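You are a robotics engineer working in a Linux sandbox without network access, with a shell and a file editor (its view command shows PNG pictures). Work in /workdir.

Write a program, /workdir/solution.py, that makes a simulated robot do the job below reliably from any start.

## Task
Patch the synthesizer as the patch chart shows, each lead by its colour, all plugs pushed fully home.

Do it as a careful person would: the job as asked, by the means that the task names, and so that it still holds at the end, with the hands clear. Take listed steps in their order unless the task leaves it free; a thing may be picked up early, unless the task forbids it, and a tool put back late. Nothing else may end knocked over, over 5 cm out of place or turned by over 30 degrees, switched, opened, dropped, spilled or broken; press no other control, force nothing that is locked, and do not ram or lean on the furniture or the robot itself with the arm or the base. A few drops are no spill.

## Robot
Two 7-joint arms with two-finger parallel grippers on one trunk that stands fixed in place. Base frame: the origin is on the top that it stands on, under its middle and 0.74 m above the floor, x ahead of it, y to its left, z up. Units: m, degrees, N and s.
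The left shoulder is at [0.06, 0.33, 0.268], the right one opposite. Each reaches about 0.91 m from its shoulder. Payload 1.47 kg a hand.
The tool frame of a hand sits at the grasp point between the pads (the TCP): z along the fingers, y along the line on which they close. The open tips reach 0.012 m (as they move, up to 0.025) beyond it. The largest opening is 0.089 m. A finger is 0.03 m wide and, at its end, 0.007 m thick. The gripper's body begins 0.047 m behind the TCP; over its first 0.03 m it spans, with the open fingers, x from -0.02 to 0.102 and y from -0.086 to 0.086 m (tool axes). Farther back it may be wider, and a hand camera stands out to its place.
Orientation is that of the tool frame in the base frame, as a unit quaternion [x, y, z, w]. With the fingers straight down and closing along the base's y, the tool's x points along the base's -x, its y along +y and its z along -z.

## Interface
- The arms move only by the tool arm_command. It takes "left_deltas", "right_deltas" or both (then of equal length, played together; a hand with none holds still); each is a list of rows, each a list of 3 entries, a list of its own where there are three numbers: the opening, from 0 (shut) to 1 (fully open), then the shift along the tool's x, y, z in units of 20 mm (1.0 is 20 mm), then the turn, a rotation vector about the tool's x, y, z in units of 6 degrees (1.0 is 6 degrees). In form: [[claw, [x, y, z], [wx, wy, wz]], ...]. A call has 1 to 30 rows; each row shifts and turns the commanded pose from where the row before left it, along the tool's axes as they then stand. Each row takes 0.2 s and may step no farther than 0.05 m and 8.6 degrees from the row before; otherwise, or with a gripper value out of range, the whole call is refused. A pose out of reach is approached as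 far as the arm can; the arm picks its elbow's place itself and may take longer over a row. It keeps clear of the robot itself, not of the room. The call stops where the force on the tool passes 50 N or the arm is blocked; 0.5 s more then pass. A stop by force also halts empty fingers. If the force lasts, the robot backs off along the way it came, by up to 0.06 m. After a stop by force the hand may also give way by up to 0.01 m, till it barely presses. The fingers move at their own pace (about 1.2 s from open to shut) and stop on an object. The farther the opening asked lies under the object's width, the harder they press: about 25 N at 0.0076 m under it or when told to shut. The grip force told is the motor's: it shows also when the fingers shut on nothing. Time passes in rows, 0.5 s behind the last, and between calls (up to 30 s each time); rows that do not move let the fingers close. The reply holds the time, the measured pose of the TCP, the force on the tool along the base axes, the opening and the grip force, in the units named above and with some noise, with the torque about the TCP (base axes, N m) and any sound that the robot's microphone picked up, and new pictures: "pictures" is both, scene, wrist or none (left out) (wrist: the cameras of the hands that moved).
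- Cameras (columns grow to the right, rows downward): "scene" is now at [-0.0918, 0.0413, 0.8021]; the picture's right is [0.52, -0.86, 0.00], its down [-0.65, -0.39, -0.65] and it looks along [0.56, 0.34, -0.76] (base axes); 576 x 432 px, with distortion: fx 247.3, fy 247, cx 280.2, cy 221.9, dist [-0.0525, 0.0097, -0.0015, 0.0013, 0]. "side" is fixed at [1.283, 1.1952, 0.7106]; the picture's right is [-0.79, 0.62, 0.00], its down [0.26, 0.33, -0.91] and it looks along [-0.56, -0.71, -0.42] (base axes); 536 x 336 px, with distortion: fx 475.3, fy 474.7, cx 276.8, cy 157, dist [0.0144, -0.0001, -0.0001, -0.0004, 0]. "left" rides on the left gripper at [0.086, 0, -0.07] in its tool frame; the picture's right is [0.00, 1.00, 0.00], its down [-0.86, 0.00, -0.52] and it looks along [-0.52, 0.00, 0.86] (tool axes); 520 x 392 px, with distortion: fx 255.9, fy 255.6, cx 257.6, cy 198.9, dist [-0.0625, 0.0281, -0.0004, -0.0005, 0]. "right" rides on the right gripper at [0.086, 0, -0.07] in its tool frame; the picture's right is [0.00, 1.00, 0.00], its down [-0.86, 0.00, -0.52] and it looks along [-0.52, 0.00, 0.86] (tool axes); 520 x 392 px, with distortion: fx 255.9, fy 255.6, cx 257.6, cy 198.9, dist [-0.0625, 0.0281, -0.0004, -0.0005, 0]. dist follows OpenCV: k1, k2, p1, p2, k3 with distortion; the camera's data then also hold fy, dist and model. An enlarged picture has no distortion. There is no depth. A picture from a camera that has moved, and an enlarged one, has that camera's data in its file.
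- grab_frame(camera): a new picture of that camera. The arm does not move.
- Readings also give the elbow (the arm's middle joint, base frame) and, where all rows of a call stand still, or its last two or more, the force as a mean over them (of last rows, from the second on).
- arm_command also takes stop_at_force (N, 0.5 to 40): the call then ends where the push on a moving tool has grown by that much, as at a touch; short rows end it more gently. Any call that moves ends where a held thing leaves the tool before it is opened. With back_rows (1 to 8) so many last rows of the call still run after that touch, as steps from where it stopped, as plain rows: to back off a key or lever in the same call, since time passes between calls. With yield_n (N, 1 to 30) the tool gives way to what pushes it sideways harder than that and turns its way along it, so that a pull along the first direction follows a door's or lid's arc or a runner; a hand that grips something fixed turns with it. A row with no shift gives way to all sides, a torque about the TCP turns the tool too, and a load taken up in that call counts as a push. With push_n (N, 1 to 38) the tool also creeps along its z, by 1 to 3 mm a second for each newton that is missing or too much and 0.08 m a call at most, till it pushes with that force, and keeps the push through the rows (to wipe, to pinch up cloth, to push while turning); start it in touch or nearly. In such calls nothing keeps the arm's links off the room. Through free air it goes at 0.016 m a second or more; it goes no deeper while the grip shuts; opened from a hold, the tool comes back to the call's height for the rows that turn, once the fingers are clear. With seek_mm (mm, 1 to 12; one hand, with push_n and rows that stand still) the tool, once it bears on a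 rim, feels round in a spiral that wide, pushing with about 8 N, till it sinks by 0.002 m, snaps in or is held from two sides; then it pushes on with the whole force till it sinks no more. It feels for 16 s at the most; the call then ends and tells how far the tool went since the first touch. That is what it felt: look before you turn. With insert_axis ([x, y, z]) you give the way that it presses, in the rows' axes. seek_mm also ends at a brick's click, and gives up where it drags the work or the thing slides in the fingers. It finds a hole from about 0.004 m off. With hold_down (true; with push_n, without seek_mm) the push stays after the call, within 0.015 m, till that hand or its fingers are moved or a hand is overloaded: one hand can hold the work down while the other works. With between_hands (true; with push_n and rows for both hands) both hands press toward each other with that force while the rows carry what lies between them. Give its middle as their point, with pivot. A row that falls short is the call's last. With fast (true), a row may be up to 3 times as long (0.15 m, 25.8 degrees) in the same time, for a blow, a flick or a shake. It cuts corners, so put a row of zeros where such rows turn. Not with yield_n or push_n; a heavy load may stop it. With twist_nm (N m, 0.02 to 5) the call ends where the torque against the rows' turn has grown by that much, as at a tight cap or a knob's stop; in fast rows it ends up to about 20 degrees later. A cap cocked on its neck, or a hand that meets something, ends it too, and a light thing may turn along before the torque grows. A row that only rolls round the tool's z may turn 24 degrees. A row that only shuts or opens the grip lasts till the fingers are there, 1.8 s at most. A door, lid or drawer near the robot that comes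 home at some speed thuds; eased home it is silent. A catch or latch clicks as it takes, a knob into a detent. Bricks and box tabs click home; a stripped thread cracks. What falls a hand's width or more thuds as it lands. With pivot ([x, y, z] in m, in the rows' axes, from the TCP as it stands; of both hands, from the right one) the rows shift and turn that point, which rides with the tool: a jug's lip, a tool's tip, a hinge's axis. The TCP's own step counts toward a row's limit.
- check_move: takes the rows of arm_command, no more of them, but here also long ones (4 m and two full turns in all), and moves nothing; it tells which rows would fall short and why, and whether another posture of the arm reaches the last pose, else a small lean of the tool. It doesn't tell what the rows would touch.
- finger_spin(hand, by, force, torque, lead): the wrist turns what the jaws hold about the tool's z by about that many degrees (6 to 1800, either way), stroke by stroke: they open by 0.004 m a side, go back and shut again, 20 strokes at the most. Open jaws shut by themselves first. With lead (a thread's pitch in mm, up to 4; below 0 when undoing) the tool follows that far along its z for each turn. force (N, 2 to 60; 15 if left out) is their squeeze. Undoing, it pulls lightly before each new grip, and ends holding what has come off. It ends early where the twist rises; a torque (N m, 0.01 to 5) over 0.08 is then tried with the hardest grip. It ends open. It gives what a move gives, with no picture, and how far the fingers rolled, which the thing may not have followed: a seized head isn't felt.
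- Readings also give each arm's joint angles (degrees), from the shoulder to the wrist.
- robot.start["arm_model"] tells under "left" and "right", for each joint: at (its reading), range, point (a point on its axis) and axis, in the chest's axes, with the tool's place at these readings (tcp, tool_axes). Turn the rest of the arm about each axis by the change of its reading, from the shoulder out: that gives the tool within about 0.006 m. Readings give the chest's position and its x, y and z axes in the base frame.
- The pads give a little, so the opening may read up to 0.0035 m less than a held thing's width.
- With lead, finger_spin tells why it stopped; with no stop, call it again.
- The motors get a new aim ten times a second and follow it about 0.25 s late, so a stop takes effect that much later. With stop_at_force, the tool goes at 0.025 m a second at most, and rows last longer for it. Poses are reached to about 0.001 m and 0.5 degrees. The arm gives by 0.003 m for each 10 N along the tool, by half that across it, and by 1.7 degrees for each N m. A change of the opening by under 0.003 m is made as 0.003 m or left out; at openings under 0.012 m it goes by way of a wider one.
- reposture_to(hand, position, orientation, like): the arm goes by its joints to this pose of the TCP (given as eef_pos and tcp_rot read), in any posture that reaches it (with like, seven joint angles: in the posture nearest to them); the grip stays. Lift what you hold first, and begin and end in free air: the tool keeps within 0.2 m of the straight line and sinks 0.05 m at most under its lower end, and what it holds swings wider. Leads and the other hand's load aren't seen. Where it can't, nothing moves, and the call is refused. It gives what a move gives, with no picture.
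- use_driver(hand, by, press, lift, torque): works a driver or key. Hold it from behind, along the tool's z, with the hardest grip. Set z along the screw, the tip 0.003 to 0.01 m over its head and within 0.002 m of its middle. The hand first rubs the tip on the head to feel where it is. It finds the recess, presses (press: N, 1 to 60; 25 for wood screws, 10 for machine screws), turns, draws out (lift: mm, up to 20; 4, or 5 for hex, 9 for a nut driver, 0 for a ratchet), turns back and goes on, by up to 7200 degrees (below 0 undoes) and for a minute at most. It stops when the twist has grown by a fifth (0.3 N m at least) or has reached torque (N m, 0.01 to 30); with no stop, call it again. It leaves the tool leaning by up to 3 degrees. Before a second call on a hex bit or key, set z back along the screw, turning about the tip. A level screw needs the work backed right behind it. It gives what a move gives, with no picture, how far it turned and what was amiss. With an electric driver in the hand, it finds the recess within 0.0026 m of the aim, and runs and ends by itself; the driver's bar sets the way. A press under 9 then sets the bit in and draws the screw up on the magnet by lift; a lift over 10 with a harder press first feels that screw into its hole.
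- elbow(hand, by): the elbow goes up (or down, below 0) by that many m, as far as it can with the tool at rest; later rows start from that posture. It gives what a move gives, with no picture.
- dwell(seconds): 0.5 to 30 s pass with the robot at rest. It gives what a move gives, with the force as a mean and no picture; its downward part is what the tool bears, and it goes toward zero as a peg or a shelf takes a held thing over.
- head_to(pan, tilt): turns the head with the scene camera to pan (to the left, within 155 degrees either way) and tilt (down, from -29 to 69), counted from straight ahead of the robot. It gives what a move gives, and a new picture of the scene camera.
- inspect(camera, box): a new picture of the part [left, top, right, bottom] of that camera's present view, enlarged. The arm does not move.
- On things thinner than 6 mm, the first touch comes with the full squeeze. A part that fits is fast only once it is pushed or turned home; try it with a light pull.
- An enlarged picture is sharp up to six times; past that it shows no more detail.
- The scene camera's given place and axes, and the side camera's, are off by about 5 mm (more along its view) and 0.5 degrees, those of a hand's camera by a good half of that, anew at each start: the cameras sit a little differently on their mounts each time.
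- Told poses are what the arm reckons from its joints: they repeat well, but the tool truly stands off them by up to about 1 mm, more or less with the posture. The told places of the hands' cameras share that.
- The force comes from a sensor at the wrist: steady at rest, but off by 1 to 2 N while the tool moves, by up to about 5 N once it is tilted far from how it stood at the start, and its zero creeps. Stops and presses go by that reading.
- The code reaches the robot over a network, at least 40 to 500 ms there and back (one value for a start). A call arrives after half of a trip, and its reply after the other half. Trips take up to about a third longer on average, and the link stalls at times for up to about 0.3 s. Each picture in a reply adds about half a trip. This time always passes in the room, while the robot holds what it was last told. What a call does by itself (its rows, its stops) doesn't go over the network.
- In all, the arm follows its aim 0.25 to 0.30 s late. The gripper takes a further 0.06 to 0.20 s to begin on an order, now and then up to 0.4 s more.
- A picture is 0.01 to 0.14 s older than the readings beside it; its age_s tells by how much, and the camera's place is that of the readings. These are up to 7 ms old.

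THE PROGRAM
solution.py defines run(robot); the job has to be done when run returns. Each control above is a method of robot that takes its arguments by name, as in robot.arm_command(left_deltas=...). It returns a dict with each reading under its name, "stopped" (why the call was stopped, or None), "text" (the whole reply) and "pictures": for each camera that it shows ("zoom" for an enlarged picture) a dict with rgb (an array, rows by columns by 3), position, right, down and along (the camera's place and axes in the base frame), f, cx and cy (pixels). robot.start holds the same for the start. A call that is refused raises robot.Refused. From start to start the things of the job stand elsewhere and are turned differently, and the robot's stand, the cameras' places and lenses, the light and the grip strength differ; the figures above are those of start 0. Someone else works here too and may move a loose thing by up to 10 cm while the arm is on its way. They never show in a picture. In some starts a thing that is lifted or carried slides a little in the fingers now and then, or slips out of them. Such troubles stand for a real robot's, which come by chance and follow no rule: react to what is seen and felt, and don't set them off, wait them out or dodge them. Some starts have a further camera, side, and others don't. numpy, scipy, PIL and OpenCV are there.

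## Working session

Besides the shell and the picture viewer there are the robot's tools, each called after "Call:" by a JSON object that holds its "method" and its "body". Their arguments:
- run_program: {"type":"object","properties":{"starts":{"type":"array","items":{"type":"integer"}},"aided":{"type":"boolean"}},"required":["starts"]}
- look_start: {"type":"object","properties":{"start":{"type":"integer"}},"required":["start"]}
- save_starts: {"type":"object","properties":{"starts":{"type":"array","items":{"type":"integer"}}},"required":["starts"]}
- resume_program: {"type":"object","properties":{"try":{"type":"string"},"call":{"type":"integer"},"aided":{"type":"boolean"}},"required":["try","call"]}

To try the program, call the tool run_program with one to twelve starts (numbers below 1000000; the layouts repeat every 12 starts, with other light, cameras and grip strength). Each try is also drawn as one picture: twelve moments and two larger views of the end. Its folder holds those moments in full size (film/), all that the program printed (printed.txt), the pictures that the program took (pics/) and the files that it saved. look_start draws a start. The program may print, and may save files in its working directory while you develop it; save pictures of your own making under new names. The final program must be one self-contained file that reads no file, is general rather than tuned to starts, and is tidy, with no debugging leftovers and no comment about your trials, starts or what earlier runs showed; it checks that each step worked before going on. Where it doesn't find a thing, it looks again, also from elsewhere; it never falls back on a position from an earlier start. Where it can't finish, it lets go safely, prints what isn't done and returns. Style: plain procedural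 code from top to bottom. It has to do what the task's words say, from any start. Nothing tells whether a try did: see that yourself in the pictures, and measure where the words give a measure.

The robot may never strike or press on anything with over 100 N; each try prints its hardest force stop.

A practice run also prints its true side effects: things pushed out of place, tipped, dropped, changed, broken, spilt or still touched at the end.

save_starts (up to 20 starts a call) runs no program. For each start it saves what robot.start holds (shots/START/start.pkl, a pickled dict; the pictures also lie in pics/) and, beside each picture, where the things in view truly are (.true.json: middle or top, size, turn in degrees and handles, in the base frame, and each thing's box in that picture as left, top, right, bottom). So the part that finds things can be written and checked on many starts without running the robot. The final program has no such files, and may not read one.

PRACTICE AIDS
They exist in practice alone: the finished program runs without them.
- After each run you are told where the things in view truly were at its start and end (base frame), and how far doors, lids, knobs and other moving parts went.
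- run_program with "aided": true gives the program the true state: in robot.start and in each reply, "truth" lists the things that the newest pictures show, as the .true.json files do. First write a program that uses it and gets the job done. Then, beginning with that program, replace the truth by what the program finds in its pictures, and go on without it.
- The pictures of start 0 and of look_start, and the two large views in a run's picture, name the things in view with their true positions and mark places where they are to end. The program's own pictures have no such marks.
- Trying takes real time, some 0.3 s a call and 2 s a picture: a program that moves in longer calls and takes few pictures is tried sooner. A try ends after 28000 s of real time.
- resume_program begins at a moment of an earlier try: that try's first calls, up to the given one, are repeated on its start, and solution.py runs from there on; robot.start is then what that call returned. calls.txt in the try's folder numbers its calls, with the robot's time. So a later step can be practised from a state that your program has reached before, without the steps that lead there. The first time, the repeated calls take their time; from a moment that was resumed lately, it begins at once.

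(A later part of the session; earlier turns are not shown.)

```bash
cd /workdir && cat src/g_plugs.py && cat src/f_panel.py
```

```text
# ---------------------------------------------------------------- finding plugs

def camera_offset(view, p, R):
    """How far a hand's camera sits off its told place, in its own axes, from the open fingers' tips; or None."""
    cell = 0.00015
    wide, inner, depth = FINGER_CORNER
    across, along = np.meshgrid(np.arange(-40, 71) * cell, np.arange(-55, 26) * cell)
    finger = np.float32((along > 0) | (across > FINGER_THICKNESS) | (across < 0.54 * along))
    steps = np.arange(-150, 151) * cell
    image = np.minimum(grey(view), 0.6 * np.percentile(grey(view), 70))
    matrix, target = np.zeros((3, 3)), np.zeros(3)
    for side in (1.0, -1.0):
        corner = p + R @ [wide, side * inner, depth]
        places = grid(corner, side * R[:, 1], R[:, 2], steps, steps)
        _, likeness, _, (column, line) = cv2.minMaxLoc(
            cv2.matchTemplate(sample(view, image, places), finger, cv2.TM_CCOEFF_NORMED))
        log("finger", likeness)  #DEV
        if likeness < 0.74:
            return None
        way = unit(places[line + 55, column + 40] - view["position"])
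        matrix += np.eye(3) - np.outer(way, way)
        target += (np.eye(3) - np.outer(way, way)) @ corner
    offset = optics(view)[2] @ (np.linalg.solve(matrix, target) - view["position"])
    return offset if np.linalg.norm(offset) < 0.015 else None


def colour_edges(view, centre, axis, sides):
    """Places round a plug where its colour ends as seen from a camera, and the way out of the colour at each."""
    toward = view["position"] - centre
    side = unit(np.cross(axis, toward))
    near = np.cross(side, axis)
    arc = np.array([near * np.cos(angle) + side * np.sin(angle) for angle in np.linspace(-0.6, 0.6, 5)])
    behind = toward @ axis > 0
    length = np.linspace(-0.009, 0.009, 7)[:, None] * axis
    parts = [(arc * BARREL_RADIUS + axis * BARREL_ENDS[0], -axis),
             (arc * (SLEEVE_RADII[0] if behind else BARREL_RADIUS) + axis * BARREL_ENDS[1], axis),
             (arc[1:4] * (CABLE_RADIUS if behind else SLEEVE_RADII[1]) + axis * SLEEVE_END, -axis)]
    if sides:
        parts += [(length + side * BARREL_RADIUS, side), (length - side * BARREL_RADIUS, -side)]
    return (centre + np.vstack([places for places, _ in parts]),
            np.vstack([np.tile(way, (len(places), 1)) for places, way in parts]))


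def trace_edges(view, colour, places, ways, reach):
    """The pixels where the colour falls off fastest near a plug's edges, their directions and that fall."""
    steps = np.linspace(-reach, reach, 41)
    size = np.linalg.norm(places[0] - view["position"]) / view["f"]
    profiles = sample(view, richness(view, colour), places[:, None] + ways[:, None] * steps[:, None], np.nan)
    blur = max(size, 0.0002) / (steps[1] - steps[0])
    falls = np.nan_to_num(-gaussian_filter1d(profiles, blur, axis=1, order=1, mode="nearest")) * blur
    peaks = np.maximum(falls - 0.7 * falls.max(axis=1, keepdims=True), 0) + 1e-9
    peaks *= np.abs(steps - steps[falls.argmax(axis=1)][:, None]) <= 2 * blur * (steps[1] - steps[0])
    found = places + ways * (peaks @ steps / peaks.sum(axis=1))[:, None]
    pixels = project(view, found)
    outward = project(view, found + 0.001 * ways) - pixels
    return pixels, outward * size / (np.linalg.norm(outward, axis=1, keepdims=True) + 1e-9), falls.max(axis=1)


def fit_plug(plug, views, doubts, sides=True):
    """A plug's place and direction from its edges; the doubts are those of its given y, z, yaw and pitch."""
    def axis_of(guess):
        return level(guess[3]) * np.cos(np.radians(guess[4])) + UP * np.sin(np.radians(guess[4]))

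    def misses(guess):
        drawn = [project(view, colour_edges(view, guess[:3], axis_of(guess), sides)[0]) for view in views]
        return ((np.vstack(drawn) - pixels) * ways).sum(axis=1)

    def cost(guess):
        return np.r_[misses(guess) * clear / grain, (guess - first)[1:] / doubts]

    first = fitted = np.r_[plug["centre"], heading(plug["axis"]), np.degrees(np.arcsin(plug["axis"][2]))]
    grain = max(0.0002, 0.3 * np.linalg.norm(plug["centre"] - views[0]["position"]) / views[0]["f"])
    for reach in (0.005, 0.003, 0.0015):
        traced = [trace_edges(view, plug["colour"], *colour_edges(view, fitted[:3], axis_of(fitted), sides),
                              reach + grain) for view in views]
        pixels, ways, falls = [np.concatenate(part) for part in zip(*traced)]
        clear = falls > 1.5
        fitted = least_squares(cost, fitted, loss="soft_l1" if reach > 0.002 else "cauchy", max_nfev=12,
                               x_scale=[0.001, 0.001, 0.001, 3.0, 3.0]).x
    return dict(plug, centre=fitted[:3], axis=axis_of(fitted),
                misses=misses(fitted) * clear,  #DEV
                match=float(np.mean(clear & (np.abs(misses(fitted)) < 3 * grain))))


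def plug_pattern(view, pure, centre, axes):
    """For each direction, how well a view shows a black sleeve and a cable that way and a bare pin the other."""
    def along(image, distances, aside=0.0):
        sides = np.cross(UP, axes)[:, None] * aside
        return sample(view, image, centre + axes[:, None] * np.array(distances)[:, None] + sides, np.nan)

    beside = np.fmax(*[along(view["value"], [0.019], aside)[:, 0] for aside in (-0.009, 0.009)])
    sleeve = along(view["value"], [0.017, 0.019, 0.021]).min(axis=1) / (beside + 1.0)
    pin = along(view["saturation"], [-0.021, -0.026, -0.031, -0.036]).mean(axis=1)
    cable = np.max([along(pure, [0.028, 0.032], aside).max(axis=1) for aside in (-0.002, 0.0, 0.002)], axis=0)
    barrel = along(pure, [-0.008, 0.008]).min(axis=1)
    return np.nan_to_num(np.clip((0.9 - sleeve) / 0.45, 0, 1) + 0.5 * np.clip((0.55 - pin) / 0.25, 0, 1)
                         + 0.5 * np.clip(1.0 + cable / 0.12, 0, 1) + 0.5 * np.clip(1.0 + barrel / 0.12, 0, 1))


def behind_chart(view, place):
    corner, across, slope = S["chart"]
    a, b, share = np.linalg.solve(np.c_[across, slope, view["position"] - place], view["position"] - corner)
    return -0.03 < a < 1.03 and -0.03 < b < 1.03 and 0 < share < 1.1


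def barrel_places(view, mask, height):
    """Places where a barrel's middle may be; a patch as large as two plugs that touch gives several."""
    places = []
    for core in patches(view, morph(np.uint8(mask), cv2.MORPH_CLOSE, 3), height, 0.0042, 0.017):
        places.append(core.mean(axis=0))
        cells = np.unique(np.round(core[:, :2] / 0.003), axis=0) * 0.003
        if 30 < len(cells) < 110:
            places += list(np.c_[cells, np.full(len(cells), height)])
    return places


def plugs_in(view, colour, height):
    """The plugs of a colour that a view shows, if they lie at about that height; the clearest first."""
    pure = purity(view, colour)
    axes = np.array([level(yaw) for yaw in range(0, 360, 5)])
    rough = []
    for margin in (-0.05, 0.0, 0.05, 0.11):
        for centre in barrel_places(view, pure > margin, height):
            pattern = plug_pattern(view, pure, centre, axes)
            pattern = (pattern + np.roll(pattern, 1) + np.roll(pattern, -1)) / 3
            if pattern.max() > 1.8 and not behind_chart(view, centre):
                near = (pattern > pattern.max() - 0.15) & (axes @ axes[pattern.argmax()] > 0.8)
                rough.append({"colour": colour, "centre": centre, "axis": unit(axes[near].sum(axis=0)),
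                              "likeness": pattern.max()})
    found = [fit_plug(plug, [view], (1.0, 0.0002, 5.0, 1.0)) for plug in distinct(rough)]
    found = [dict(plug, likeness=plug["likeness"] + plug["match"]) for plug in found]
    return distinct([plug for plug in found if plug["likeness"] > 2.7])


def map_leads(views, near):
    """For each colour, the places in the space round a place where all views, or all but one, show it."""
    steps = np.arange(-0.2, 0.2, 0.0025)
    ground = grid(near * [1.0, 1.0, 0.0], level(90.0), level(0.0), steps, steps).reshape(-1, 3)
    places = ground + np.arange(0.002, 0.11, 0.0025)[:, None, None] * UP
    along, out, height = np.moveaxis(from_panel(places), 2, 0)
    room = (out > 0.0) | (np.abs(along - 0.22) > 0.27) | (out > -CASE_DEPTH) & (height > CASE_HEIGHT)
    votes = {colour: sum(sample(view, purity(view, colour), places, -1) > -0.04 for view in views)
             for colour in COLOURS}
    return {colour: places[room & (votes[colour] >= max(len(views) - 1, 3))] for colour in COLOURS}


def centre_line(places):
    """Places a few millimetres apart along the middle of a lead."""
    line = np.unique(np.round(places / 0.006), axis=0) * 0.006
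    for _ in range(3):
        weights = cdist(line, places) < 0.009
        line = (weights @ places / np.maximum(weights.sum(axis=1, keepdims=True), 1))[weights.sum(axis=1) > 4]
    return line[np.unique(np.round(line / 0.004), axis=0, return_index=True)[1]]


def distinct(plugs):
    """The clearest sighting of each plug."""
    kept = []
    for plug in sorted(plugs, key=lambda plug: -plug["likeness"]):
        if all(np.linalg.norm(plug["centre"] - other["centre"]) > 0.011 for other in kept):
            kept.append(plug)
    return kept


# ---------------------------------------------------------------- finding the synthesizer

def on_panel(along, out, height, panel=None):
    """A place given from the first jack along the row, out from the panel and up from the table."""
    origin, yaw = panel or S["panel"]
    return origin + along * level(yaw + 90.0) + out * level(yaw) + height * UP


def from_panel(place):
    origin, yaw = S["panel"]
    return (place - origin) @ np.array([level(yaw + 90.0), level(yaw), UP]).T


def over_case(places):
    along, out, _ = from_panel(places).T
    return (-0.04 < along) & (along < JACKS * PITCH + 0.006) & (-CASE_DEPTH < out) & (out < 0.0)


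def meets_case(p, R):
    """Whether a hand in a pose would touch the case or its knobs."""
    corners = p + HAND_CORNERS @ R.T
    tops = np.where(from_panel(corners)[:, 1] < KNOB_ROWS[0] + 0.018, KNOB_HEIGHT + 0.004, CASE_HEIGHT)
    return bool(np.any(over_case(corners) & (corners[:, 2] < tops)))


def row_ends(panel):
    return on_panel(np.array([[0.0], [(JACKS - 1) * PITCH]]), 0.0, 0.0, panel)[:, :2]


def find_case(view):
    """The panel's place and yaw from the two rows of pale knobs on top of the case, or None."""
    cell, count = PITCH / 17, 620
    steps = (np.arange(count) - count / 2) * cell
    centre = np.array([0.42, 0.0, KNOB_HEIGHT])
    places = grid(centre, level(90.0), level(0.0), steps, steps)
    pale = sample(view, view["rgb"].min(axis=2).astype(np.float32), places, 255)
    bright = cv2.GaussianBlur(sample(view, view["rgb"].max(axis=2).astype(np.float32), places, 255), (0, 0), 1.0)
    ring = np.zeros((19, 19), np.float32)
    cv2.circle(ring, (9, 9), 8, 1.0, 2)
    around = cv2.filter2D(bright, -1, ring / ring.sum())
    knobs = np.clip(cv2.GaussianBlur(pale, (0, 0), 1.6) / (around + 12.0) - 1.0, 0.0, 0.5).astype(np.float32)
    gap = round((KNOB_ROWS[0] - KNOB_ROWS[1]) / cell)
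    best = (0.0,)
    for yaw in np.arange(-45.0, 45.1, 1.0):
        turned = cv2.warpAffine(knobs, cv2.getRotationMatrix2D((count / 2, count / 2), -yaw, 1.0), (count, count))
        pairs = turned[gap:] + turned[:-gap]
        score = sum(pairs[:, 17 * k:count - 17 * (JACKS - 1 - k)] for k in range(JACKS))
        out, along = np.unravel_index(np.argmax(score), score.shape)
        if score[out, along] > best[0]:
            rivals = score[out, max(along - 19, 0):along + 20].copy()
            rivals[max(min(along, 19) - 8, 0):min(along, 19) + 9] = 0.0
            best = (score[out, along], rivals.max(), yaw, steps[along], steps[out] - KNOB_ROWS[1])
    log("case", np.array(best))  #DEV
    if best[0] < 4.0 or best[0] - best[1] < 0.2:
        return None
    return on_panel(best[3], best[4], -KNOB_HEIGHT, (centre, best[2])), float(best[2])


def nut_picture(cell):
    """What the pale nut round a jack's dark hole looks like."""
    half = round(0.009 / cell)
    along, up = np.meshgrid(*[np.arange(-half, half + 1) * cell] * 2)
    radius = np.hypot(along, up)
    return cv2.GaussianBlur(np.float32((radius > 0.0039) & (radius < 0.0064)), (0, 0), 0.0005 / cell)


def jack_sightings(view, panel):
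    """The number and pixel of each empty jack that a view shows near where it is expected."""
    cell = 0.0003
    nut = nut_picture(cell)
    steps = np.arange(-80, 81) * cell
    image = grey(view)
    rows, columns = image.shape
    found = {}
    for jack in range(-1, JACKS + 1):
        expected = on_panel(jack * PITCH, 0.0, JACK_HEIGHT, panel)
        pixel = project(view, expected)
        if jack not in S["home"] and 0 < pixel[0] < columns and 0 < pixel[1] < rows:
            places = grid(expected, level(panel[1] + 90.0), UP, steps, steps)
            match = cv2.matchTemplate(sample(view, image, places), nut, cv2.TM_CCOEFF_NORMED)
            _, likeness, _, (column, line) = cv2.minMaxLoc(match)
            if likeness > 0.72:
                found[jack] = project(view, places[line + len(nut) // 2, column + len(nut) // 2])
    return found


def fit_panel(view, panel, doubt, fewest=1):
    """The panel's place and yaw from the jacks in a view and an earlier guess, good to some doubt; or None."""
    found = jack_sightings(view, panel)
    if len(found) < fewest:
        return None
    jacks, pixels = np.array(list(found)), np.array(list(found.values()))
    pixel = np.linalg.norm(on_panel(jacks.mean() * PITCH, 0.0, JACK_HEIGHT, panel) - view["position"]) / view["f"]

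    def misses(guess):
        places = on_panel(jacks[:, None] * PITCH, 0.0, JACK_HEIGHT, (guess[:3], guess[3]))
        return (project(view, places) - pixels) * pixel

    def cost(guess):
        moved = row_ends((guess[:3], guess[3])) - row_ends(panel)
        return np.r_[misses(guess).ravel() / 0.0003, moved.ravel() / doubt, guess[2] / (doubt / 3)]

    fitted = np.r_[panel[0], panel[1]]
    for loss in ("soft_l1", "cauchy"):
        fitted = least_squares(cost, fitted, loss=loss, x_scale=[0.001, 0.001, 0.001, 0.3]).x
    good = np.linalg.norm(misses(fitted), axis=1) < 0.001
    log("panel", fitted, [(int(j), *np.round(m * 1e3, 1).tolist()) for j, m in zip(jacks, misses(fitted))])  #DEV
    if good.sum() < max(fewest, 0.5 * len(found)) or abs(fitted[2]) > 0.009:
        return None
    miscount = int(JACKS in jacks[good]) - int(-1 in jacks[good]) if good.sum() > 3 else 0
    return fitted[:3] + miscount * PITCH * level(fitted[3] + 90.0), float(fitted[3])
```

```bash
cd /workdir && cat src/j_handle.py
```

```text
# ---------------------------------------------------------------- handling plugs

def sight(hand, plug, within):
    """The plug as the hand's camera shows it now, and an enlarged view of it."""
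    view = photo(hand)
    found = [other for other in plugs_in(view, plug["colour"], plug["centre"][2]) if is_loose(other, view)]
    found = [other for other in found if np.linalg.norm(other["centre"] - plug["centre"]) < within]
    if not found:
        raise Setback(f"the {plug['colour']} plug is not where it was seen")
    plug = min(found, key=lambda other: np.linalg.norm(other["centre"] - plug["centre"]))
    return plug, close_up(hand, view, [plug["centre"] + way * 0.035 for way in map(level, range(0, 360, 90))])


def cable_beside(view, plug):
    """Whether a cable lies where the fingertips will go."""
    side = unit(np.cross(UP, plug["axis"]))
    across = np.r_[np.arange(-0.023, -0.0105, 0.001), np.arange(0.011, 0.0235, 0.001)]
    places = grid(plug["centre"] - 0.004 * UP, plug["axis"], side, np.arange(-0.012, 0.022, 0.001), across)
    return sum((sample(view, purity(view, colour), places, -1) > 0.03).sum() for colour in COLOURS) > 15


def aim_at(hand, plug, grip):
    """Hover over a plug and measure it from two places."""
    for _ in range(3):
        swing(hand, grip_posture(hand, plug, grip))
        set_grip(hand, GRIP_OPENING)
        guess = plug
        plug, far = sight(hand, guess, 0.025)
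        if plug["axis"] @ guess["axis"] > 0.93:
            break
    p, R = grip_pose(plug, grip)
    if glide(hand, p - 0.05 * R[:, 2], R, stop_at_force=6.0)["stopped"]:
        raise Setback(f"something is in the way above the {plug['colour']} plug")
    plug, near = sight(hand, plug, 0.015)
    plug = fit_plug(plug, [far, near], (1.0, 0.01, 5.0, 6.0))
    crowded = cable_beside(near, plug)
    log("aim", plug["centre"], heading(plug["axis"]), "pitch", np.degrees(plug["axis"][2]), plug["match"], "crowded" * bool(crowded))  #DEV
    ground = min(LYING_HEIGHTS, key=lambda height: abs(height + 0.001 - plug["centre"][2]))
    if plug["centre"][2] < ground + 0.005:
        plug = dict(plug, axis=level(heading(plug["axis"])))
        for _ in range(2):
            height = ground + max(BARREL_ENDS[1] * abs(plug["axis"][2]), -PIN_TIP * plug["axis"][2] - 0.0038)
            plug["centre"] = at_height(near, project(near, plug["centre"]), height)[0]
            plug = fit_plug(plug, [near], (1.0, 0.00005, 5.0, 4.0))
        log("rest", plug["centre"], heading(plug["axis"]), "pitch", np.degrees(plug["axis"][2]), plug["match"])  #DEV
    if plug["match"] < 0.6:
        raise Setback(f"the {plug['colour']} plug is not seen clearly")
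    return dict(plug, crowded=crowded)


def holds_plug(hand):
    return 0.012 < grip_width(hand) < 0.0155


def look_at_held(hand):
    """Measure how the plug sits in the fingers."""
    held = S["held"]
    if not holds_plug(hand):
        raise Setback(f"the {held['colour']} plug is not in the fingers")
    view = from_tool(enlarged(hand, [170, 205, 346, 337]), *pose(hand))
    S["held"] = fit_plug(held, [view], (0.001, 0.0002, 0.01, 2.0), sides=False)
    log("held", S["held"]["centre"] * 1e3, np.degrees(S["held"]["axis"][2]), S["held"]["match"], np.abs(S["held"]["misses"]).max() * 1e3, "was", held["centre"] * 1e3, np.degrees(held["axis"][2]))  #DEV


def sits_well():
    """Whether the held plug is clearly seen to stand out far enough, and straight enough, to be pushed home."""
    centre, axis = S["held"]["centre"], S["held"]["axis"]
    corner = np.array([-FINGER_CORNER[0], 0.0, FINGER_TIP if axis[2] < 0 else -0.01])
    return (S["held"]["match"] > 0.6 and -0.2 < axis[2] < 0.3 and 0.008 < centre[2] < 0.0255
            and 0.001 < (corner - centre) @ axis - COLLAR < 0.016)


def take(hand, plug, p, R, loose=True):
    """Come down on a plug, shut the fingers and see how it sits."""
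    line_up(hand, p - 0.025 * R[:, 2], R)
    glide(hand, p, R, step=0.004, stop_at_force=4.0)
    if np.linalg.norm(pose(hand)[0] - p) > 0.004:
        raise Setback(f"the fingers do not get down to the {plug['colour']} plug")
    set_grip(hand, 0.0)
    p, R = pose(hand)
    S["held"] = {"hand": hand, "colour": plug["colour"], "loose": loose,
                 "centre": (plug["centre"] - p) @ R * [1.0, 0.0, 1.0], "axis": unit(plug["axis"] @ R * [1.0, 0.0, 1.0])}
    look_at_held(hand)


def pick_up(hand, plug, grip):
    plug = aim_at(hand, plug, grip)
    p, R = grip_pose(plug, grip)
    if plug["crowded"]:
        set_grip(hand, RELEASE_OPENING)
    take(hand, plug, p, R)


def carry(hand, p, R=None, **options):
    """Move with a plug in the fingers, which must not catch anywhere or be lost."""
    if glide(hand, p, R, **options)["stopped"] or not holds_plug(hand):
        raise Setback(f"the {S['held']['colour']} lead has caught or slipped")


def bring(hand, joints):
    """Take the held plug to a posture; along a line and feeling for any pull on its cable, if the arm can."""
    p, R = forward(hand, joints)[:2]
    straight = follow(hand, joints_now(hand), p, R)
    if straight is not None and way_clearance(hand, joints_now(hand), straight, 0.0, 0.0) > 0.008:
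        carry(hand, p, R, stop_at_force=6.0)
    swing(hand, joints)


def hang_and_lay(hand, way):
    """Lift the whole lead by the held plug, and let it down along a way, so that the other plug comes to lie."""
    start, end = pose(hand)[0], forward(hand, way[0])[0]
    carry(hand, np.r_[start[:2], 0.22], stop_at_force=7.0)
    places = [np.r_[start[:2], 0.46]] + [np.array([end[0], start[1], 0.48])] * int(from_panel(start)[1] < 0.03)
    for joints in [leaning_posture(hand, place, S["panel"][1]) for place in places] + way[:1]:
        swing(hand, joints)
        if not holds_plug(hand):
            raise Setback(f"the {S['held']['colour']} lead has slipped")
    for joints, (_, _, step) in zip(way[1:], LAYING_WAY[1:]):
        carry(hand, *forward(hand, joints)[:2], step=step)


def put_down(hand, near):
    """Lay the held plug on a clear part of the mat near a place, or else where the hand is, and let go."""
    yaw = S["panel"][1]
    for place in clear_places(S["held"]["colour"], near, 0.21)[:12]:
        p, R = level_pose(place + PIN_TIP * level(yaw), yaw)
        joints = best_posture(hand, np.r_[p[:2], CARRY_HEIGHT], R, (p, R))
        if joints is not None and np.linalg.norm((place - near)[:2]) < 0.2:
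            carry(hand, np.r_[pose(hand)[0][:2], max(pose(hand)[0][2], 0.14)], stop_at_force=6.0)
            bring(hand, joints)
            break
    touch_down(hand)
    let_go(hand)


def touch_down(hand):
    glide(hand, np.r_[pose(hand)[0][:2], FINGER_TIP], step=0.005, stop_at_force=3.0)


def let_go(hand):
    set_grip(hand, max(RELEASE_OPENING, grip_width(hand) + 0.005))
    S["held"] = None
    p, R = pose(hand)
    glide(hand, p - 0.03 * R[:, 2], step=0.01)


def tow(colour, leads):
    """Take a lead by its cable, near a plug that cannot be gripped or made out, and move that end to a clear place."""
    hand, spot = choose_tow(colour, leads)
    start = spot["centre"]
    S["tried"].append((colour, hand, start))
    swing(hand, grip_posture(hand, spot, GRIPS[0]))
    set_grip(hand, CABLE_OPENING)
    p, R = grip_pose(spot, GRIPS[0])
    p = p - GRIP_BACK * R[:, 0]
    glide(hand, p + 0.08 * UP, R, stop_at_force=4.0)
    line_up(hand, p + 0.08 * UP, R)
    glide(hand, p - 0.009 * UP, R, step=0.005, stop_at_force=4.0)
    S["held"] = {"hand": hand, "loose": False}
    set_grip(hand, 0.0)
    hang = min(spot["beyond"], HANG_BEHIND) * spot["onward"]
    shift = at_most((clear_places(colour, start + hang, 0.26)[0] - hang - start) * [1.0, 1.0, 0.0], 0.22)
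    high = max(KNOB_HEIGHT + 0.012, 0.05 + spot["beyond"])
    log("TOW", colour, hand, "spot", from_panel(start), heading(spot["onward"]), spot["before"], spot["beyond"], spot["cost"], "to", from_panel(start + shift), "z", pose(hand)[0][2], grip_width(hand))  #DEV
    for share, height in ((0.2, high), (1.0, high), (1.0, 0.025)):
        place = np.r_[(start + share * shift)[:2], height]
        for end in tethers(colour):
            place = end + at_most(place - end, 0.8 * spot["before"])
        glide(hand, place + p - start, stop_at_force=4.0)
    let_go(hand)


# ---------------------------------------------------------------- putting plugs in

def held_tip():
    p, R = pose(S["held"]["hand"])
    return p + R @ (S["held"]["centre"] + PIN_TIP * S["held"]["axis"])


def depth():
    """How far the held plug's pin has gone past the mouths of the jacks."""
    return -from_panel(held_tip())[1]


def new_track(hand, p, R):
    """A line for a hand to go in on, and what it feels there with no load on it."""
    return {"hand": hand, "p": p, "R": R, "force": force(hand), "torque": torque(hand), "push": 0.0, "snapped": False}


def nudge(track, inward):
    """Step the held plug toward the panel: on its track at first, and as the jack leads it once it is in one.

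    A hand that braces the case presses back nearly as hard as the plug is pushed.
    """
    hand, out = track["hand"], level(S["panel"][1])
    p, R = pose(hand)
    load = force(hand) - track["force"]
    shift, spin = 0.6 * (track["p"] - p) + 0.00012 * load, 0.8 * turn_between(R, track["R"])
    if depth() > 0.004:
        arm = p - (held_tip() + 0.5 * depth() * out)
        twist = torque(hand) - track["torque"] + np.cross(arm, load)
        twist = np.clip(twist - (twist @ out) * out, -0.4, 0.4)
        shift, spin = 0.00014 * load + np.cross(np.radians(2.5 * twist), arm), 2.5 * twist @ R
        strain = np.linalg.norm(np.cross(load, out)) / 4.0 + np.linalg.norm(twist) / 0.3
        inward *= np.clip(1.6 - strain, 0.2, 1.0) if inward > 0 else 1.0
        log("twist", twist, strain)  #DEV
    rows = {hand + "_deltas": [row(hand, (shift - (shift @ out + inward) * out) @ R, spin)]}
    if S["brace"]:
        other = OTHER[hand]
        lack = max(track["push"] + 2500.0 * inward - 4.0, 0.5) - (S["brace"]["force"] - force(other)) @ out
        rows[other + "_deltas"] = [row(other, np.clip(0.0003 * lack, -0.003, 0.002) * out @ pose(other)[1])]
    reply = call("arm_command", **rows)
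    track["push"] = (force(hand) - track["force"]) @ out
    track["snapped"] |= "snap" in reply["text"]
    log("push", depth() * 1e3, track["push"], (from_panel(pose(hand)[0]) - from_panel(track["p"]))[::2] * 1e3, (force(hand) - track["force"])[1:], (S["brace"]["force"] - force(OTHER[hand])) @ out if S["brace"] else 0.0, turn_between(track["R"], pose(hand)[1]))  #DEV
    if reply["stopped"] or not holds_plug(hand):
        raise Setback("the plug has caught or slipped while it went in")


def find_hole(hand, jack, roll):
    """Bring the held plug down before its jack and feel its tip into the hole."""
    expected = on_panel(jack * PITCH, 0.0, 0.0)
    sight_panel(hand)
    carry(hand, *jack_pose(jack, roll, 0.014), stop_at_force=5.0)
    for higher in (0.0, 0.003, -0.003):
        if jack not in jack_sightings(sight_panel(hand), S["panel"]):
            raise Setback(f"jack {jack + 1} is not seen")
        if np.linalg.norm(on_panel(jack * PITCH, 0.0, 0.0) - expected) > 0.007:
            raise Setback("the synthesizer has moved, so its jacks have to be counted anew")
        look_at_held(hand)
        if not sits_well():
            raise Setback("the plug has slid in the fingers")
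        p, R = jack_pose(jack, roll, 0.008)
        p, out = p + higher * UP, level(S["panel"][1])
        glide(hand, p, R, step=0.01)
        track = new_track(hand, p, R)
        for _ in range(20):
            if track["push"] < 3.5 and depth() < 0.006:
                nudge(track, 0.001 if abs(depth()) < 0.003 else 0.002)
        log("HOLE", jack, hand, roll, higher, "depth", depth() * 1e3, track["push"], (from_panel(pose(hand)[0]) - from_panel(p))[::2] * 1e3)  #DEV
        if depth() < 0.005:
            play(hand, [row(hand)] * 3, push_n=6.0, seek_mm=4.0, insert_axis=[float(v) for v in -out @ R])
            log("SEEK", jack, "depth", depth() * 1e3, (from_panel(pose(hand)[0]) - from_panel(p))[::2] * 1e3, turn_between(R, pose(hand)[1]), force(hand) - track["force"])  #DEV
        if depth() > 0.0055:
            return track
        glide(hand, pose(hand)[0] + (0.014 + depth()) * out, R, step=0.005)
    raise Setback(f"the plug does not enter jack {jack + 1}")


def brace(hand, jack):
    """Set a hand's shut fingers against the back of the case, behind a jack."""
    p, R, joints = next((found for found in brace_postures(hand, jack) if route(hand, found[2])), (None,) * 3)
    if joints is None:
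        raise Setback("the back of the case is out of reach")
    set_grip(hand, 0.0)
    swing(hand, joints)
    glide(hand, p + 0.04 * UP, R)
    S["brace"] = {"hand": hand, "force": force(hand)}
    if glide(hand, p, R, step=0.01, stop_at_force=6.0)["stopped"]:
        raise Setback("the bracing hand has met something")
    touched = glide(hand, p + 0.025 * level(S["panel"][1]), step=0.003, stop_at_force=4.0)["stopped"]
    log("BRACE", jack * PITCH, from_panel(pose(hand)[0]), force(hand))  #DEV
    if not touched:
        raise Setback("the back of the case is not felt")


def unbrace():
    hand, S["brace"] = S["brace"]["hand"], None
    glide(hand, pose(hand)[0] - 0.008 * level(S["panel"][1]))
    rise(hand, 0.19)


def push_home(track, jack):
    """Push the plug into the braced case till it snaps home, take the load off, let go and look."""
    hand, pin = track["hand"], COLLAR - PIN_TIP
    for _ in range(60):
        snapped = track["snapped"]
        nudge(track, 0.002 if track["push"] < 5.0 else 0.0012)
        if snapped or track["push"] > 36.0 or depth() > pin + 0.005:
            break
    log("PUSHED", track["snapped"], (pin - depth()) * 1e3, track["push"])  #DEV
    for _ in range(8):
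        if track["push"] > 3.0:
            nudge(track, -0.00022 * track["push"])
    let_go(hand)
    unbrace()
    glide(hand, pose(hand)[0] + 0.035 * UP + 0.02 * level(S["panel"][1]))
    proud = stands_out(hand, jack)
    snapped_home = track["snapped"] and (proud is None or proud < 0.003)
    was_home = S["unsure"][jack] > 0 and proud is not None and proud < 0.002
    if snapped_home or was_home:
        del S["unsure"][jack]


def stands_out(hand, jack):
    """How far the plug in a jack stands out beyond its seat, as a hand's camera above it shows; or None."""
    view = sight_panel(hand)
    barrel, out = on_panel(jack * PITCH, -COLLAR, JACK_HEIGHT), level(S["panel"][1])
    view = close_up(hand, view, [barrel - 0.02 * out, barrel + 0.05 * out], 15)
    fits = [fit_plug({"colour": S["home"][jack], "centre": barrel + more * out, "axis": out}, [view],
                     (1.0, 0.00005, 5.0, 0.1)) for more in (0.0, 0.007, 0.014, 0.021)]
    plug = max(fits, key=lambda plug: plug["match"])
    log("SEAT", jack, (from_panel(plug["centre"]) - from_panel(barrel)) * 1e3, plug["match"])  #DEV
    return float((plug["centre"] - barrel) @ out) if plug["match"] > 0.6 else None


def patch(hand, jack):
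    """Take the held plug to its jack and push it home."""
    reach = jack_posture(hand, jack)
    if reach is None or not sits_well():
        return put_down(hand, on_panel(jack * PITCH, 0.12, 0.0))
    bring(hand, reach[1])
    S["missed"].append((hand, jack))
    track = find_hole(hand, jack, reach[0])
    brace(OTHER[hand], jack)
    S["missed"].pop()
    S["held"]["loose"], S["home"][jack], S["unsure"][jack] = False, S["held"]["colour"], 0
    push_home(track, jack)


def hover_over(jack):
    """Bring a hand above a jack, the other one being out of the way; which hand it is and its roll."""
    for hand in sorted(HANDS, key=lambda hand: -SIDE[hand] * on_panel(jack * PITCH, 0.0, 0.0)[1]):
        park(OTHER[hand])
        reach = jack_posture(hand, jack)
        if reach is not None:
            swing(hand, reach[1])
            return hand, reach[0]
    raise Setback(f"jack {jack + 1} is out of reach")


def press_again(jack):
    """Take a new grip on a plug that may not be home and push it again; if it has come out, it counts as loose."""
    S["unsure"][jack] += 1
    park_both()
    follow_case(photo("scene"))
    hand, roll = hover_over(jack)
    set_grip(hand, GRIP_OPENING)
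    proud = stands_out(hand, jack)
    if proud is None:
        colour = S["home"].pop(jack)
        if jack in jack_sightings(photo(hand), S["panel"]):
            del S["unsure"][jack]
        else:
            S["home"][jack] = colour
        raise Setback(f"the plug in jack {jack + 1} is not seen")
    out = level(S["panel"][1])
    set_grip(hand, RELEASE_OPENING)
    plug = {"colour": S["home"][jack], "centre": on_panel(jack * PITCH, proud - COLLAR, JACK_HEIGHT), "axis": out}
    take(hand, plug, *jack_pose(jack, roll, proud - COLLAR + PIN_TIP), loose=False)
    track = new_track(hand, *pose(hand))
    brace(OTHER[hand], jack)
    push_home(track, jack)
```

```bash
cd /workdir && cat src/z_main.py; cat src/y_dev.py; cat w/dev.py; ls runs/035_start31465; head -c 5000 runs/035_start31465/printed.txt
```

```text
# ---------------------------------------------------------------- the job

def prepare():
    if "RESUME" in globals():  #DEV
        return S.update(RESUME)  #DEV
    park_both()
    learn_chart()
    for hand in HANDS:
        learn_camera(hand)
    learn_panel()


def place_next_plug():
    """Patch one more plug. A lead is towed elsewhere if it shows no plug to take, and after two goes in vain."""
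    keep_state()  #DEV
    loose = survey()
    colour = next_lead(loose)
    S["goes"][colour] += 1
    stubborn = S["goes"][colour] % 3 == 0
    job = None if stubborn else choose_job(loose[colour])
    if job is None:
        near = whereabouts(colour, loose[colour])
        views = look_round(near)
        leads = map_leads(views, near)
        log("MAP", from_panel(near), len(views), {c: len(p) for c, p in leads.items()})  #DEV
        plugs = [plug for plug in loose_plugs(views, colour) if np.any(cdist([plug["centre"]], leads[colour]) < 0.006)]
        job = None if stubborn else choose_job(plugs)
        if job is None:
            return tow(colour, leads)
    hand, plug = job["hand"], job["plug"]
    log("JOB", colour, hand, job["jack"], job["grip"], plug["centre"], job["way"] and from_panel(forward(hand, job["way"][0])[0]))  #DEV
    S["tried"].append((colour, hand, plug["centre"]))
    pick_up(hand, plug, job["grip"])
    if job["way"]:
        hang_and_lay(hand, job["way"])
    else:
        carry(hand, np.r_[pose(hand)[0][:2], CARRY_HEIGHT], stop_at_force=7.0)
    patch(hand, job["jack"])
    S["tried"].pop()
    S["goes"][colour] = 0


def inspect_all():
    """Look at every plug once more and note those that are not in place."""
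    for jack in sorted(S["home"]):
        hand = hover_over(jack)[0]
        set_grip(hand, GRIP_OPENING)
        proud = stands_out(hand, jack)
        if proud is None or proud > 0.003:
            S["unsure"].setdefault(jack, 0)


def free_hands():
    """Let go of everything safely and move both arms out of the way; a loose plug is laid on the mat."""
    hand = S["held"] and S["held"]["hand"]
    if hand and not (S["held"]["loose"] and holds_plug(hand)):
        let_go(hand)
    if S["brace"]:
        unbrace()
    if S["held"]:
        park(OTHER[hand])
        if -0.014 < depth() < 0.03 and pose(hand)[0][2] < 0.1:
            glide(hand, pose(hand)[0] + (0.02 + depth()) * level(S["panel"][1]), step=0.005, stop_at_force=15.0)
        put_down(hand, pose(hand)[0])
    park_both()


def attempt(step, *arguments):
    """Carry out a step; after a setback, get the hands free again. Whether the step worked."""
    try:
        step(*arguments)
        return True
    except (Setback, S["robot"].Refused, ValueError, cv2.error) as setback:
        log("SETBACK", setback)  #DEV
        print(f"Setback: {setback}.")
    for _ in range(2):
        try:
            free_hands()
            break
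        except (Setback, S["robot"].Refused):
            if S["held"]:
                let_go(S["held"]["hand"])
    return False


def run(robot):
    wake(robot)
    if not any(attempt(prepare) for _ in range(2)):
        print("Not done: no lead is patched.")
        return
    inspected = False
    for _ in range(50):
        doubtful = [jack for jack, presses in S["unsure"].items() if presses < 3]
        if doubtful:
            attempt(press_again, doubtful[0])
        elif any(open_jacks(colour) for colour in COLOURS):
            attempt(place_next_plug)
            inspected = False
        elif not inspected:
            inspected = attempt(inspect_all)
        else:
            break
    attempt(free_hands)
    photo("scene")  #DEV
    faults = [f"no {colour} plug is in jack {jack + 1}" for colour in COLOURS for jack in open_jacks(colour)]
    faults += [f"the plug in jack {jack + 1} may not be fully home" for jack in S["unsure"]]
    print("Not done: " + "; ".join(faults) + "." if faults else "All leads are patched and every plug is home.")
def log(*a):  #DEV
    with open("log.txt", "a") as f:  #DEV
        print("%6.1f" % S["now"]["time"], *[np.round(v, 4).tolist() if isinstance(v, (np.ndarray, float)) else v for v in a], file=f)  #DEV
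def trace(control, arguments, reply):  #DEV
    S["calls"] = S.get("calls", 0) + 1  #DEV
    S["shots"] = S.get("shots", 0) + len(reply.get("pictures", {}))  #DEV
    notes = [l for l in reply.get("text", "").split("\n") if not l.startswith(("left_", "right_", "chest", "head pan", "time", "hardest", "taken")) and "joints allow" not in l]  #DEV
    if reply.get("truth") and "panel" in S and control == "grab_frame":  #DEV
        with open("truth.txt", "a") as f:  #DEV
            print(S["calls"], [(t["name"].split()[0], *t["centre"]) for t in reply["truth"] if "plug" in t["name"]], file=f)  #DEV
    hand = arguments.get("hand") or ("left" if "left_deltas" in arguments else "right" if "right_deltas" in arguments else None)  #DEV
    if hand:  #DEV
        log("   #%d" % S["calls"], control[:3], hand[0].upper(), reply[hand + "_eef_pos"], [int(v) for v in reply[hand + "_joint angles"]], "F", reply[hand + "_contact_force"], reply[hand + "_grip_width"], reply["stopped"] or "", notes or "")  #DEV
    elif control != "check_move":  #DEV
        log("   #%d" % S["calls"], control, arguments.get("camera", ""), "pic", S["shots"] - 1)  #DEV
def keep_state():  #DEV
    import pickle  #DEV
    pickle.dump({k: v for k, v in S.items() if k not in ("robot", "now")}, open("state_%d.pkl" % S["calls"], "wb"))  #DEV
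    log("STATE", S["calls"])  #DEV
import sys,pickle,glob,json,numpy as np,cv2
from PIL import Image
np.set_printoptions(precision=4,suppress=True,linewidth=220)
def lib():
    g={}
    for f in sorted(glob.glob('/workdir/src/[a-y]_*.py')): exec(compile(open(f).read(),f,'exec'),g)
    return g
def start(g,i):
    st=pickle.load(open(f'/workdir/shots/{i%12}/start.pkl','rb'))
    g['S']['arms']={h:g['load_arm'](st,h) for h in g['HANDS']}; g['S']['now']=st
    return st
def load(path):
    path=path[:-4] if path.endswith('.png') else path
    p=json.load(open(path+'.json'))
    for k in ('position','right','down','along','dist'):
        if k in p: p[k]=np.array(p[k],float)
    p['rgb']=np.array(Image.open(path+'.png').convert('RGB'))
    return p
def sheet(ims,cols,out,scale=1.0):
    ims=[cv2.resize(np.ascontiguousarray(i),None,fx=scale,fy=scale,interpolation=cv2.INTER_AREA if scale<1 else cv2.INTER_CUBIC) for i in ims]
    ims=[np.dstack([i]*3) if i.ndim==2 else i for i in ims]
    h=max(i.shape[0] for i in ims); w=max(i.shape[1] for i in ims)
    ims=[np.pad(i,((0,h-i.shape[0]),(0,w-i.shape[1]),(0,0))) for i in ims]
    while len(ims)%cols: ims.append(ims[0]*0)
    Image.fromarray(np.vstack([np.hstack(ims[i:i+cols]) for i in range(0,len(ims),cols)]).astype(np.uint8)).save(out)
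def pics(run,i):
    return [f for f in sorted(glob.glob(f'/workdir/runs/{run:03d}_start{i}/pics/*.png')) if '/000_' not in f]
def truth0(i):
    out={}
    for f in glob.glob(f'/workdir/shots/{i%12}/pics/*.true.json'):
        d=json.load(open(f))
        for t in (d if isinstance(d,list) else d.get('things',d)):
            out[(t['name'],tuple(t.get('centre',[0,0,0])))]=t
    return list(out.values())
def plugs0(i):
    return [(t['name'].split()[0],np.array(t['centre'])) for t in truth0(i) if 'plug' in t['name']]
def panel0(i):
    G=sorted([p for c,p in plugs0(i) if c=='green']+[p for c,p in plugs0(i) if c=='blue'],key=lambda p:p[0])
    Y=sorted([p for c,p in plugs0(i) if c=='yellow'],key=lambda p:p[0])
    t=(G[2]+G[3]-Y[0]-Y[1]); t[2]=0; t/=np.linalg.norm(t); n=np.array([t[1],-t[0],0])
    yaw=np.degrees(np.arctan2(n[1],n[0]))+np.degrees(np.arctan2(-0.003,0.32))*0
    return G[0]*[1,1,0]-0.072*n-(0.134+5*0.034)*t,yaw
def tool_of(v):
    a=np.array([[0,1,0],[-0.8564,0,-0.5163],[-0.5163,0,0.8564]])
    R=np.array([v['right'],v['down'],v['along']]).T@a
    return v['position']-R@[0.086,0,-0.07],R
def all_plugs(i):
    out=[]; P=plugs0(i); o,yaw=panel0(i); n=np.array([np.cos(np.radians(yaw)),np.sin(np.radians(yaw)),0])
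    P=P+[('purple',p-0.075*n) for c,p in P if c=='yellow']
    for c in set(c for c,_ in P):
        a,b=sorted([p for k,p in P if k==c],key=lambda p:p[0]); w=(b-a)/np.linalg.norm(b-a); t=np.array([-w[1],w[0],0])
        out+=[(c,a+0.0115*t,t),(c,b+0.0115*t,t)]
    return out
def pics(run,i):
    import os
    fs=[f for f in glob.glob(f'/workdir/runs/{run:03d}_start{i}/pics/*.png') if '/000_' not in f]
    return sorted(fs,key=lambda f:int(os.path.basename(f).split('_')[0]))
calls.txt
film
film.png
pics
printed.txt
solution.py
Setback: the green plug is not where it was seen.
Setback: the green plug is not where it was seen.
Setback: the green plug is not where it was seen.
Setback: the green plug is not where it was seen.
Setback: the green plug is not where it was seen.
Setback: the blue plug is not where it was seen.
Setback: the blue plug is not where it was seen.
Setback: the blue plug is not where it was seen.
Setback: the blue plug is not where it was seen.
Setback: the blue plug is not where it was seen.
Setback: the synthesizer has moved, so its jacks have to be counted anew.
Setback: the purple plug is not where it was seen.
Setback: the purple plug is not where it was seen.
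Setback: the purple plug is not where it was seen.
Setback: the purple plug is not where it was seen.
Setback: the red plug is not where it was seen.
Setback: the red plug is not where it was seen.
Setback: the red plug is not where it was seen.
Setback: the red plug is not where it was seen.
Setback: the red plug is not where it was seen.
Setback: the red plug is not where it was seen.
Setback: the red plug is not where it was seen.
Setback: the red plug is not where it was seen.
Setback: the red plug is not where it was seen.
Setback: the red plug is not where it was seen.
Setback: the orange plug is not where it was seen.
Setback: the orange plug is not where it was seen.
Setback: the orange plug is not where it was seen.
Setback: the orange plug is not where it was seen.
Setback: the orange plug is not where it was seen.
Setback: the orange plug is not where it was seen.
Setback: the orange plug is not where it was seen.
Setback: the orange plug is not where it was seen.
Setback: the orange lead offers no grip.
Setback: the orange plug is not where it was seen.
Not done: no red plug is in jack 1; no orange plug is in jack 11; no yellow plug is in jack 2; no yellow plug is in jack 9; no green plug is in jack 6; no green plug is in jack 8; no blue plug is in jack 4; no blue plug is in jack 5; no purple plug is in jack 10; no purple plug is in jack 12.
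```

```bash
cd /workdir && cat src/a_head.py src/d_cam.py
```

```text
"""Patch the synthesizer as its patch chart shows.

A hand camera reads the chart and finds the jacks. Each lead is then taken
plug by plug: one hand sets the plug in its jack and pushes it home while the
other one braces the synthesizer from behind. Lengths are in metres, angles in
degrees and forces in newtons.
"""
import cv2
import numpy as np
from scipy.ndimage import gaussian_filter1d
from scipy.optimize import least_squares
from scipy.sparse.csgraph import dijkstra, minimum_spanning_tree
from scipy.spatial.distance import cdist
from scipy.spatial.transform import Rotation

HANDS = ("left", "right")
SIDE = {"left": 1.0, "right": -1.0}
OTHER = {"left": "right", "right": "left"}
UP = np.array([0.0, 0.0, 1.0])
STILL = [0.0, 0.0, 0.0]

# The hand, with balls (x, y, z and radius) that fill its body and the corners of its underside, and the arm's foot.
FULL_OPENING = 0.089
FINGER_TIP = 0.025
FINGER_THICKNESS = 0.007
FINGER_CORNER = (0.015, 0.0444, 0.0101)
HAND_BALLS = np.array([[0.0, 0.0, -0.085, 0.042], [0.0, 0.0, -0.14, 0.042], [0.0, 0.0, -0.22, 0.052],
                       [0.086, 0.0, -0.07, 0.025]])
HAND_CORNERS = np.array([[x, y * side, z] for side in (1.0, -1.0) for x, y, z in (
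    (0.015, 0.022, 0.025), (-0.015, 0.022, 0.025), (0.015, 0.034, -0.04), (-0.015, 0.034, -0.04),
    (-0.02, 0.046, -0.048), (0.102, 0.025, -0.048))])
FOOT_RADIUS = 0.065
LEAST_CLEARANCE = 0.016

# The synthesizer. Places on it are given along the row of jacks, out from the panel and up.
JACKS = 14
PITCH = 0.034
JACK_HEIGHT = 0.048
CASE_DEPTH = 0.110
CASE_HEIGHT = 0.085
KNOB_HEIGHT = 0.098
KNOB_ROWS = (-0.045, -0.085)
MAT_HEIGHT = 0.012
BRACE_HEIGHT = 0.094

# The chart, from the middle of its row of dots.
DOT_HEIGHT = 0.19
CHART_MARGIN = 0.2
CHART_WIDTH = 0.42
CHART_SLOPE = (0.135, -0.267)
CHART_TOP = (-0.036, 0.077)

# A plug, along its axis from the middle of its barrel; the cable leaves on the plus side.
BARREL_RADIUS = 0.0068
BARREL_ENDS = (-0.0129, 0.01245)
SLEEVE_RADII = (0.0045, 0.003)
SLEEVE_END = 0.0224
CABLE_RADIUS = 0.002
COLLAR = -0.0155
PIN_TIP = -0.0455
LYING_HEIGHTS = (0.007, MAT_HEIGHT + 0.007)

# The grip on a plug: the opening before and after it, and the TCP behind and above the barrel's middle.
GRIP_OPENING = 0.027
RELEASE_OPENING = 0.021
CABLE_OPENING = 0.013
GRIP_BACK = 0.0055
GRIP_DEPTH = 0.020

# The ways to take a plug, the best first: the hand's roll round the plug, and whether the wrist is folded under.
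GRIPS = ((0.0, False), (7.0, False), (-7.0, False), (13.0, False), (-13.0, False), (0.0, True))

# A lead that hangs by one plug: how far behind the TCP the other one hangs, and the way that lays it down
# stretched out, as distances from the place where that plug comes to lie, heights of the TCP and lengths of
# the steps. It touches down slowly, so that the mat brakes its swing.
HANG_BEHIND = 0.062
LAYING_WAY = ((-0.035, 0.44, 0.02), (-0.035, 0.388, 0.02), (-0.025, 0.362, 0.001), (0.10, 0.30, 0.02),
              (0.20, 0.18, 0.02))
CARRY_HEIGHT = 0.155

# For each colour: its range of hues, the channel that is strong in it, the one that is weak, and
# by what share of the brightness they differ at least.
COLOURS = {"red": (-20, 12, 0, 1, 0.46), "orange": (12, 32, 0, 1, 0.37), "yellow": (33, 65, 1, 2, 0.36),
           "green": (80, 170, 1, 0, 0.20), "blue": (195, 248, 2, 0, 0.30), "purple": (252, 330, 2, 1, 0.20)}

# What is known so far: the last readings, the arms, the chart, the panel and the leads.
S = {}


class Setback(Exception):
    """A step did not work out and has to be tried anew."""


# ---------------------------------------------------------------- cameras

def mounted(camera, view):
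    """A view with its camera's place put right."""
    return dict(view, position=np.array(view["position"]) + optics(view)[2].T @ S["offset"][camera])


def photo(camera):
    return mounted(camera, call("grab_frame", camera=camera)["pictures"][camera])


def enlarged(camera, box):
    return mounted(camera, call("inspect", camera=camera, box=[int(v) for v in box])["pictures"]["zoom"])


def close_up(camera, view, points, margin=10):
    """An enlarged picture of what a camera's present view shows round some places."""
    height, width = view["rgb"].shape[:2]
    pixels = project(view, np.array(points))
    low, high = pixels.min(axis=0) - margin, pixels.max(axis=0) + margin
    size = np.array([width, height]) * np.clip(((high - low) / [width, height]).max(), 1 / 6, 1)
    corner = np.clip((low + high - size) / 2, 0, [width, height] - size)
    return enlarged(camera, np.r_[corner, corner + size])


def from_tool(view, p, R):
    """A view with its camera given in a tool's frame."""
    axes = {name: view[name] @ R for name in ("right", "down", "along")}
    return dict(view, position=(view["position"] - p) @ R, **axes)


def optics(view):
    matrix = np.array([[view["f"], 0, view["cx"]], [0, view.get("fy", view["f"]), view["cy"]], [0, 0, 1.0]])
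    axes = np.array([view["right"], view["down"], view["along"]], float)
    return matrix, np.array(view.get("dist", np.zeros(5)), float), axes


def project(view, points):
    """The pixels of places; those behind or far beside the camera fall outside the picture."""
    matrix, (k1, k2, p1, p2, k3), axes = optics(view)
    seen = (points - view["position"]) @ axes.T
    depth = np.maximum(seen[..., 2], 1e-4)
    x, y = np.clip(seen[..., 0] / depth, -2, 2), np.clip(seen[..., 1] / depth, -2, 2)
    r = x * x + y * y
    gain = 1 + r * (k1 + r * (k2 + r * k3))
    u = x * gain + 2 * p1 * x * y + p2 * (r + 2 * x * x)
    v = y * gain + p1 * (r + 2 * y * y) + 2 * p2 * x * y
    return np.stack([u * matrix[0, 0] + matrix[0, 2], v * matrix[1, 1] + matrix[1, 2]], axis=-1)


def rays(view, pixels):
    matrix, dist, axes = optics(view)
    flat = cv2.undistortPoints(np.array(pixels, float).reshape(-1, 1, 2), matrix, dist).reshape(-1, 2)
    ways = np.c_[flat, np.ones(len(flat))] @ axes
    return ways / np.linalg.norm(ways, axis=1, keepdims=True)


def at_height(view, pixels, height):
    ways = rays(view, pixels)
    return view["position"] + ways * ((height - view["position"][2]) / ways[:, 2:])


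def sample(view, image, points, outside=0):
    """The values of an image of a view at a two-dimensional array of places."""
    pixels = project(view, points).astype(np.float32)
    return cv2.remap(image, pixels[..., 0], pixels[..., 1], cv2.INTER_LINEAR,
                     borderMode=cv2.BORDER_CONSTANT, borderValue=outside)


def grid(origin, across, along, us, vs):
    return origin + np.asarray(us)[None, :, None] * across + np.asarray(vs)[:, None, None] * along


def grey(view):
    return cv2.cvtColor(view["rgb"], cv2.COLOR_RGB2GRAY).astype(np.float32)


def morph(image, how, width, height=None):
    if height is None:
        return cv2.morphologyEx(image, how, cv2.getStructuringElement(cv2.MORPH_ELLIPSE, (width, width)))
    return cv2.morphologyEx(image, how, np.ones((height, width), np.uint8))


def outlines(mask):
    found = cv2.findContours(mask.astype(np.uint8), cv2.RETR_EXTERNAL, cv2.CHAIN_APPROX_NONE)[0]
    return sorted(found, key=cv2.contourArea, reverse=True)
```

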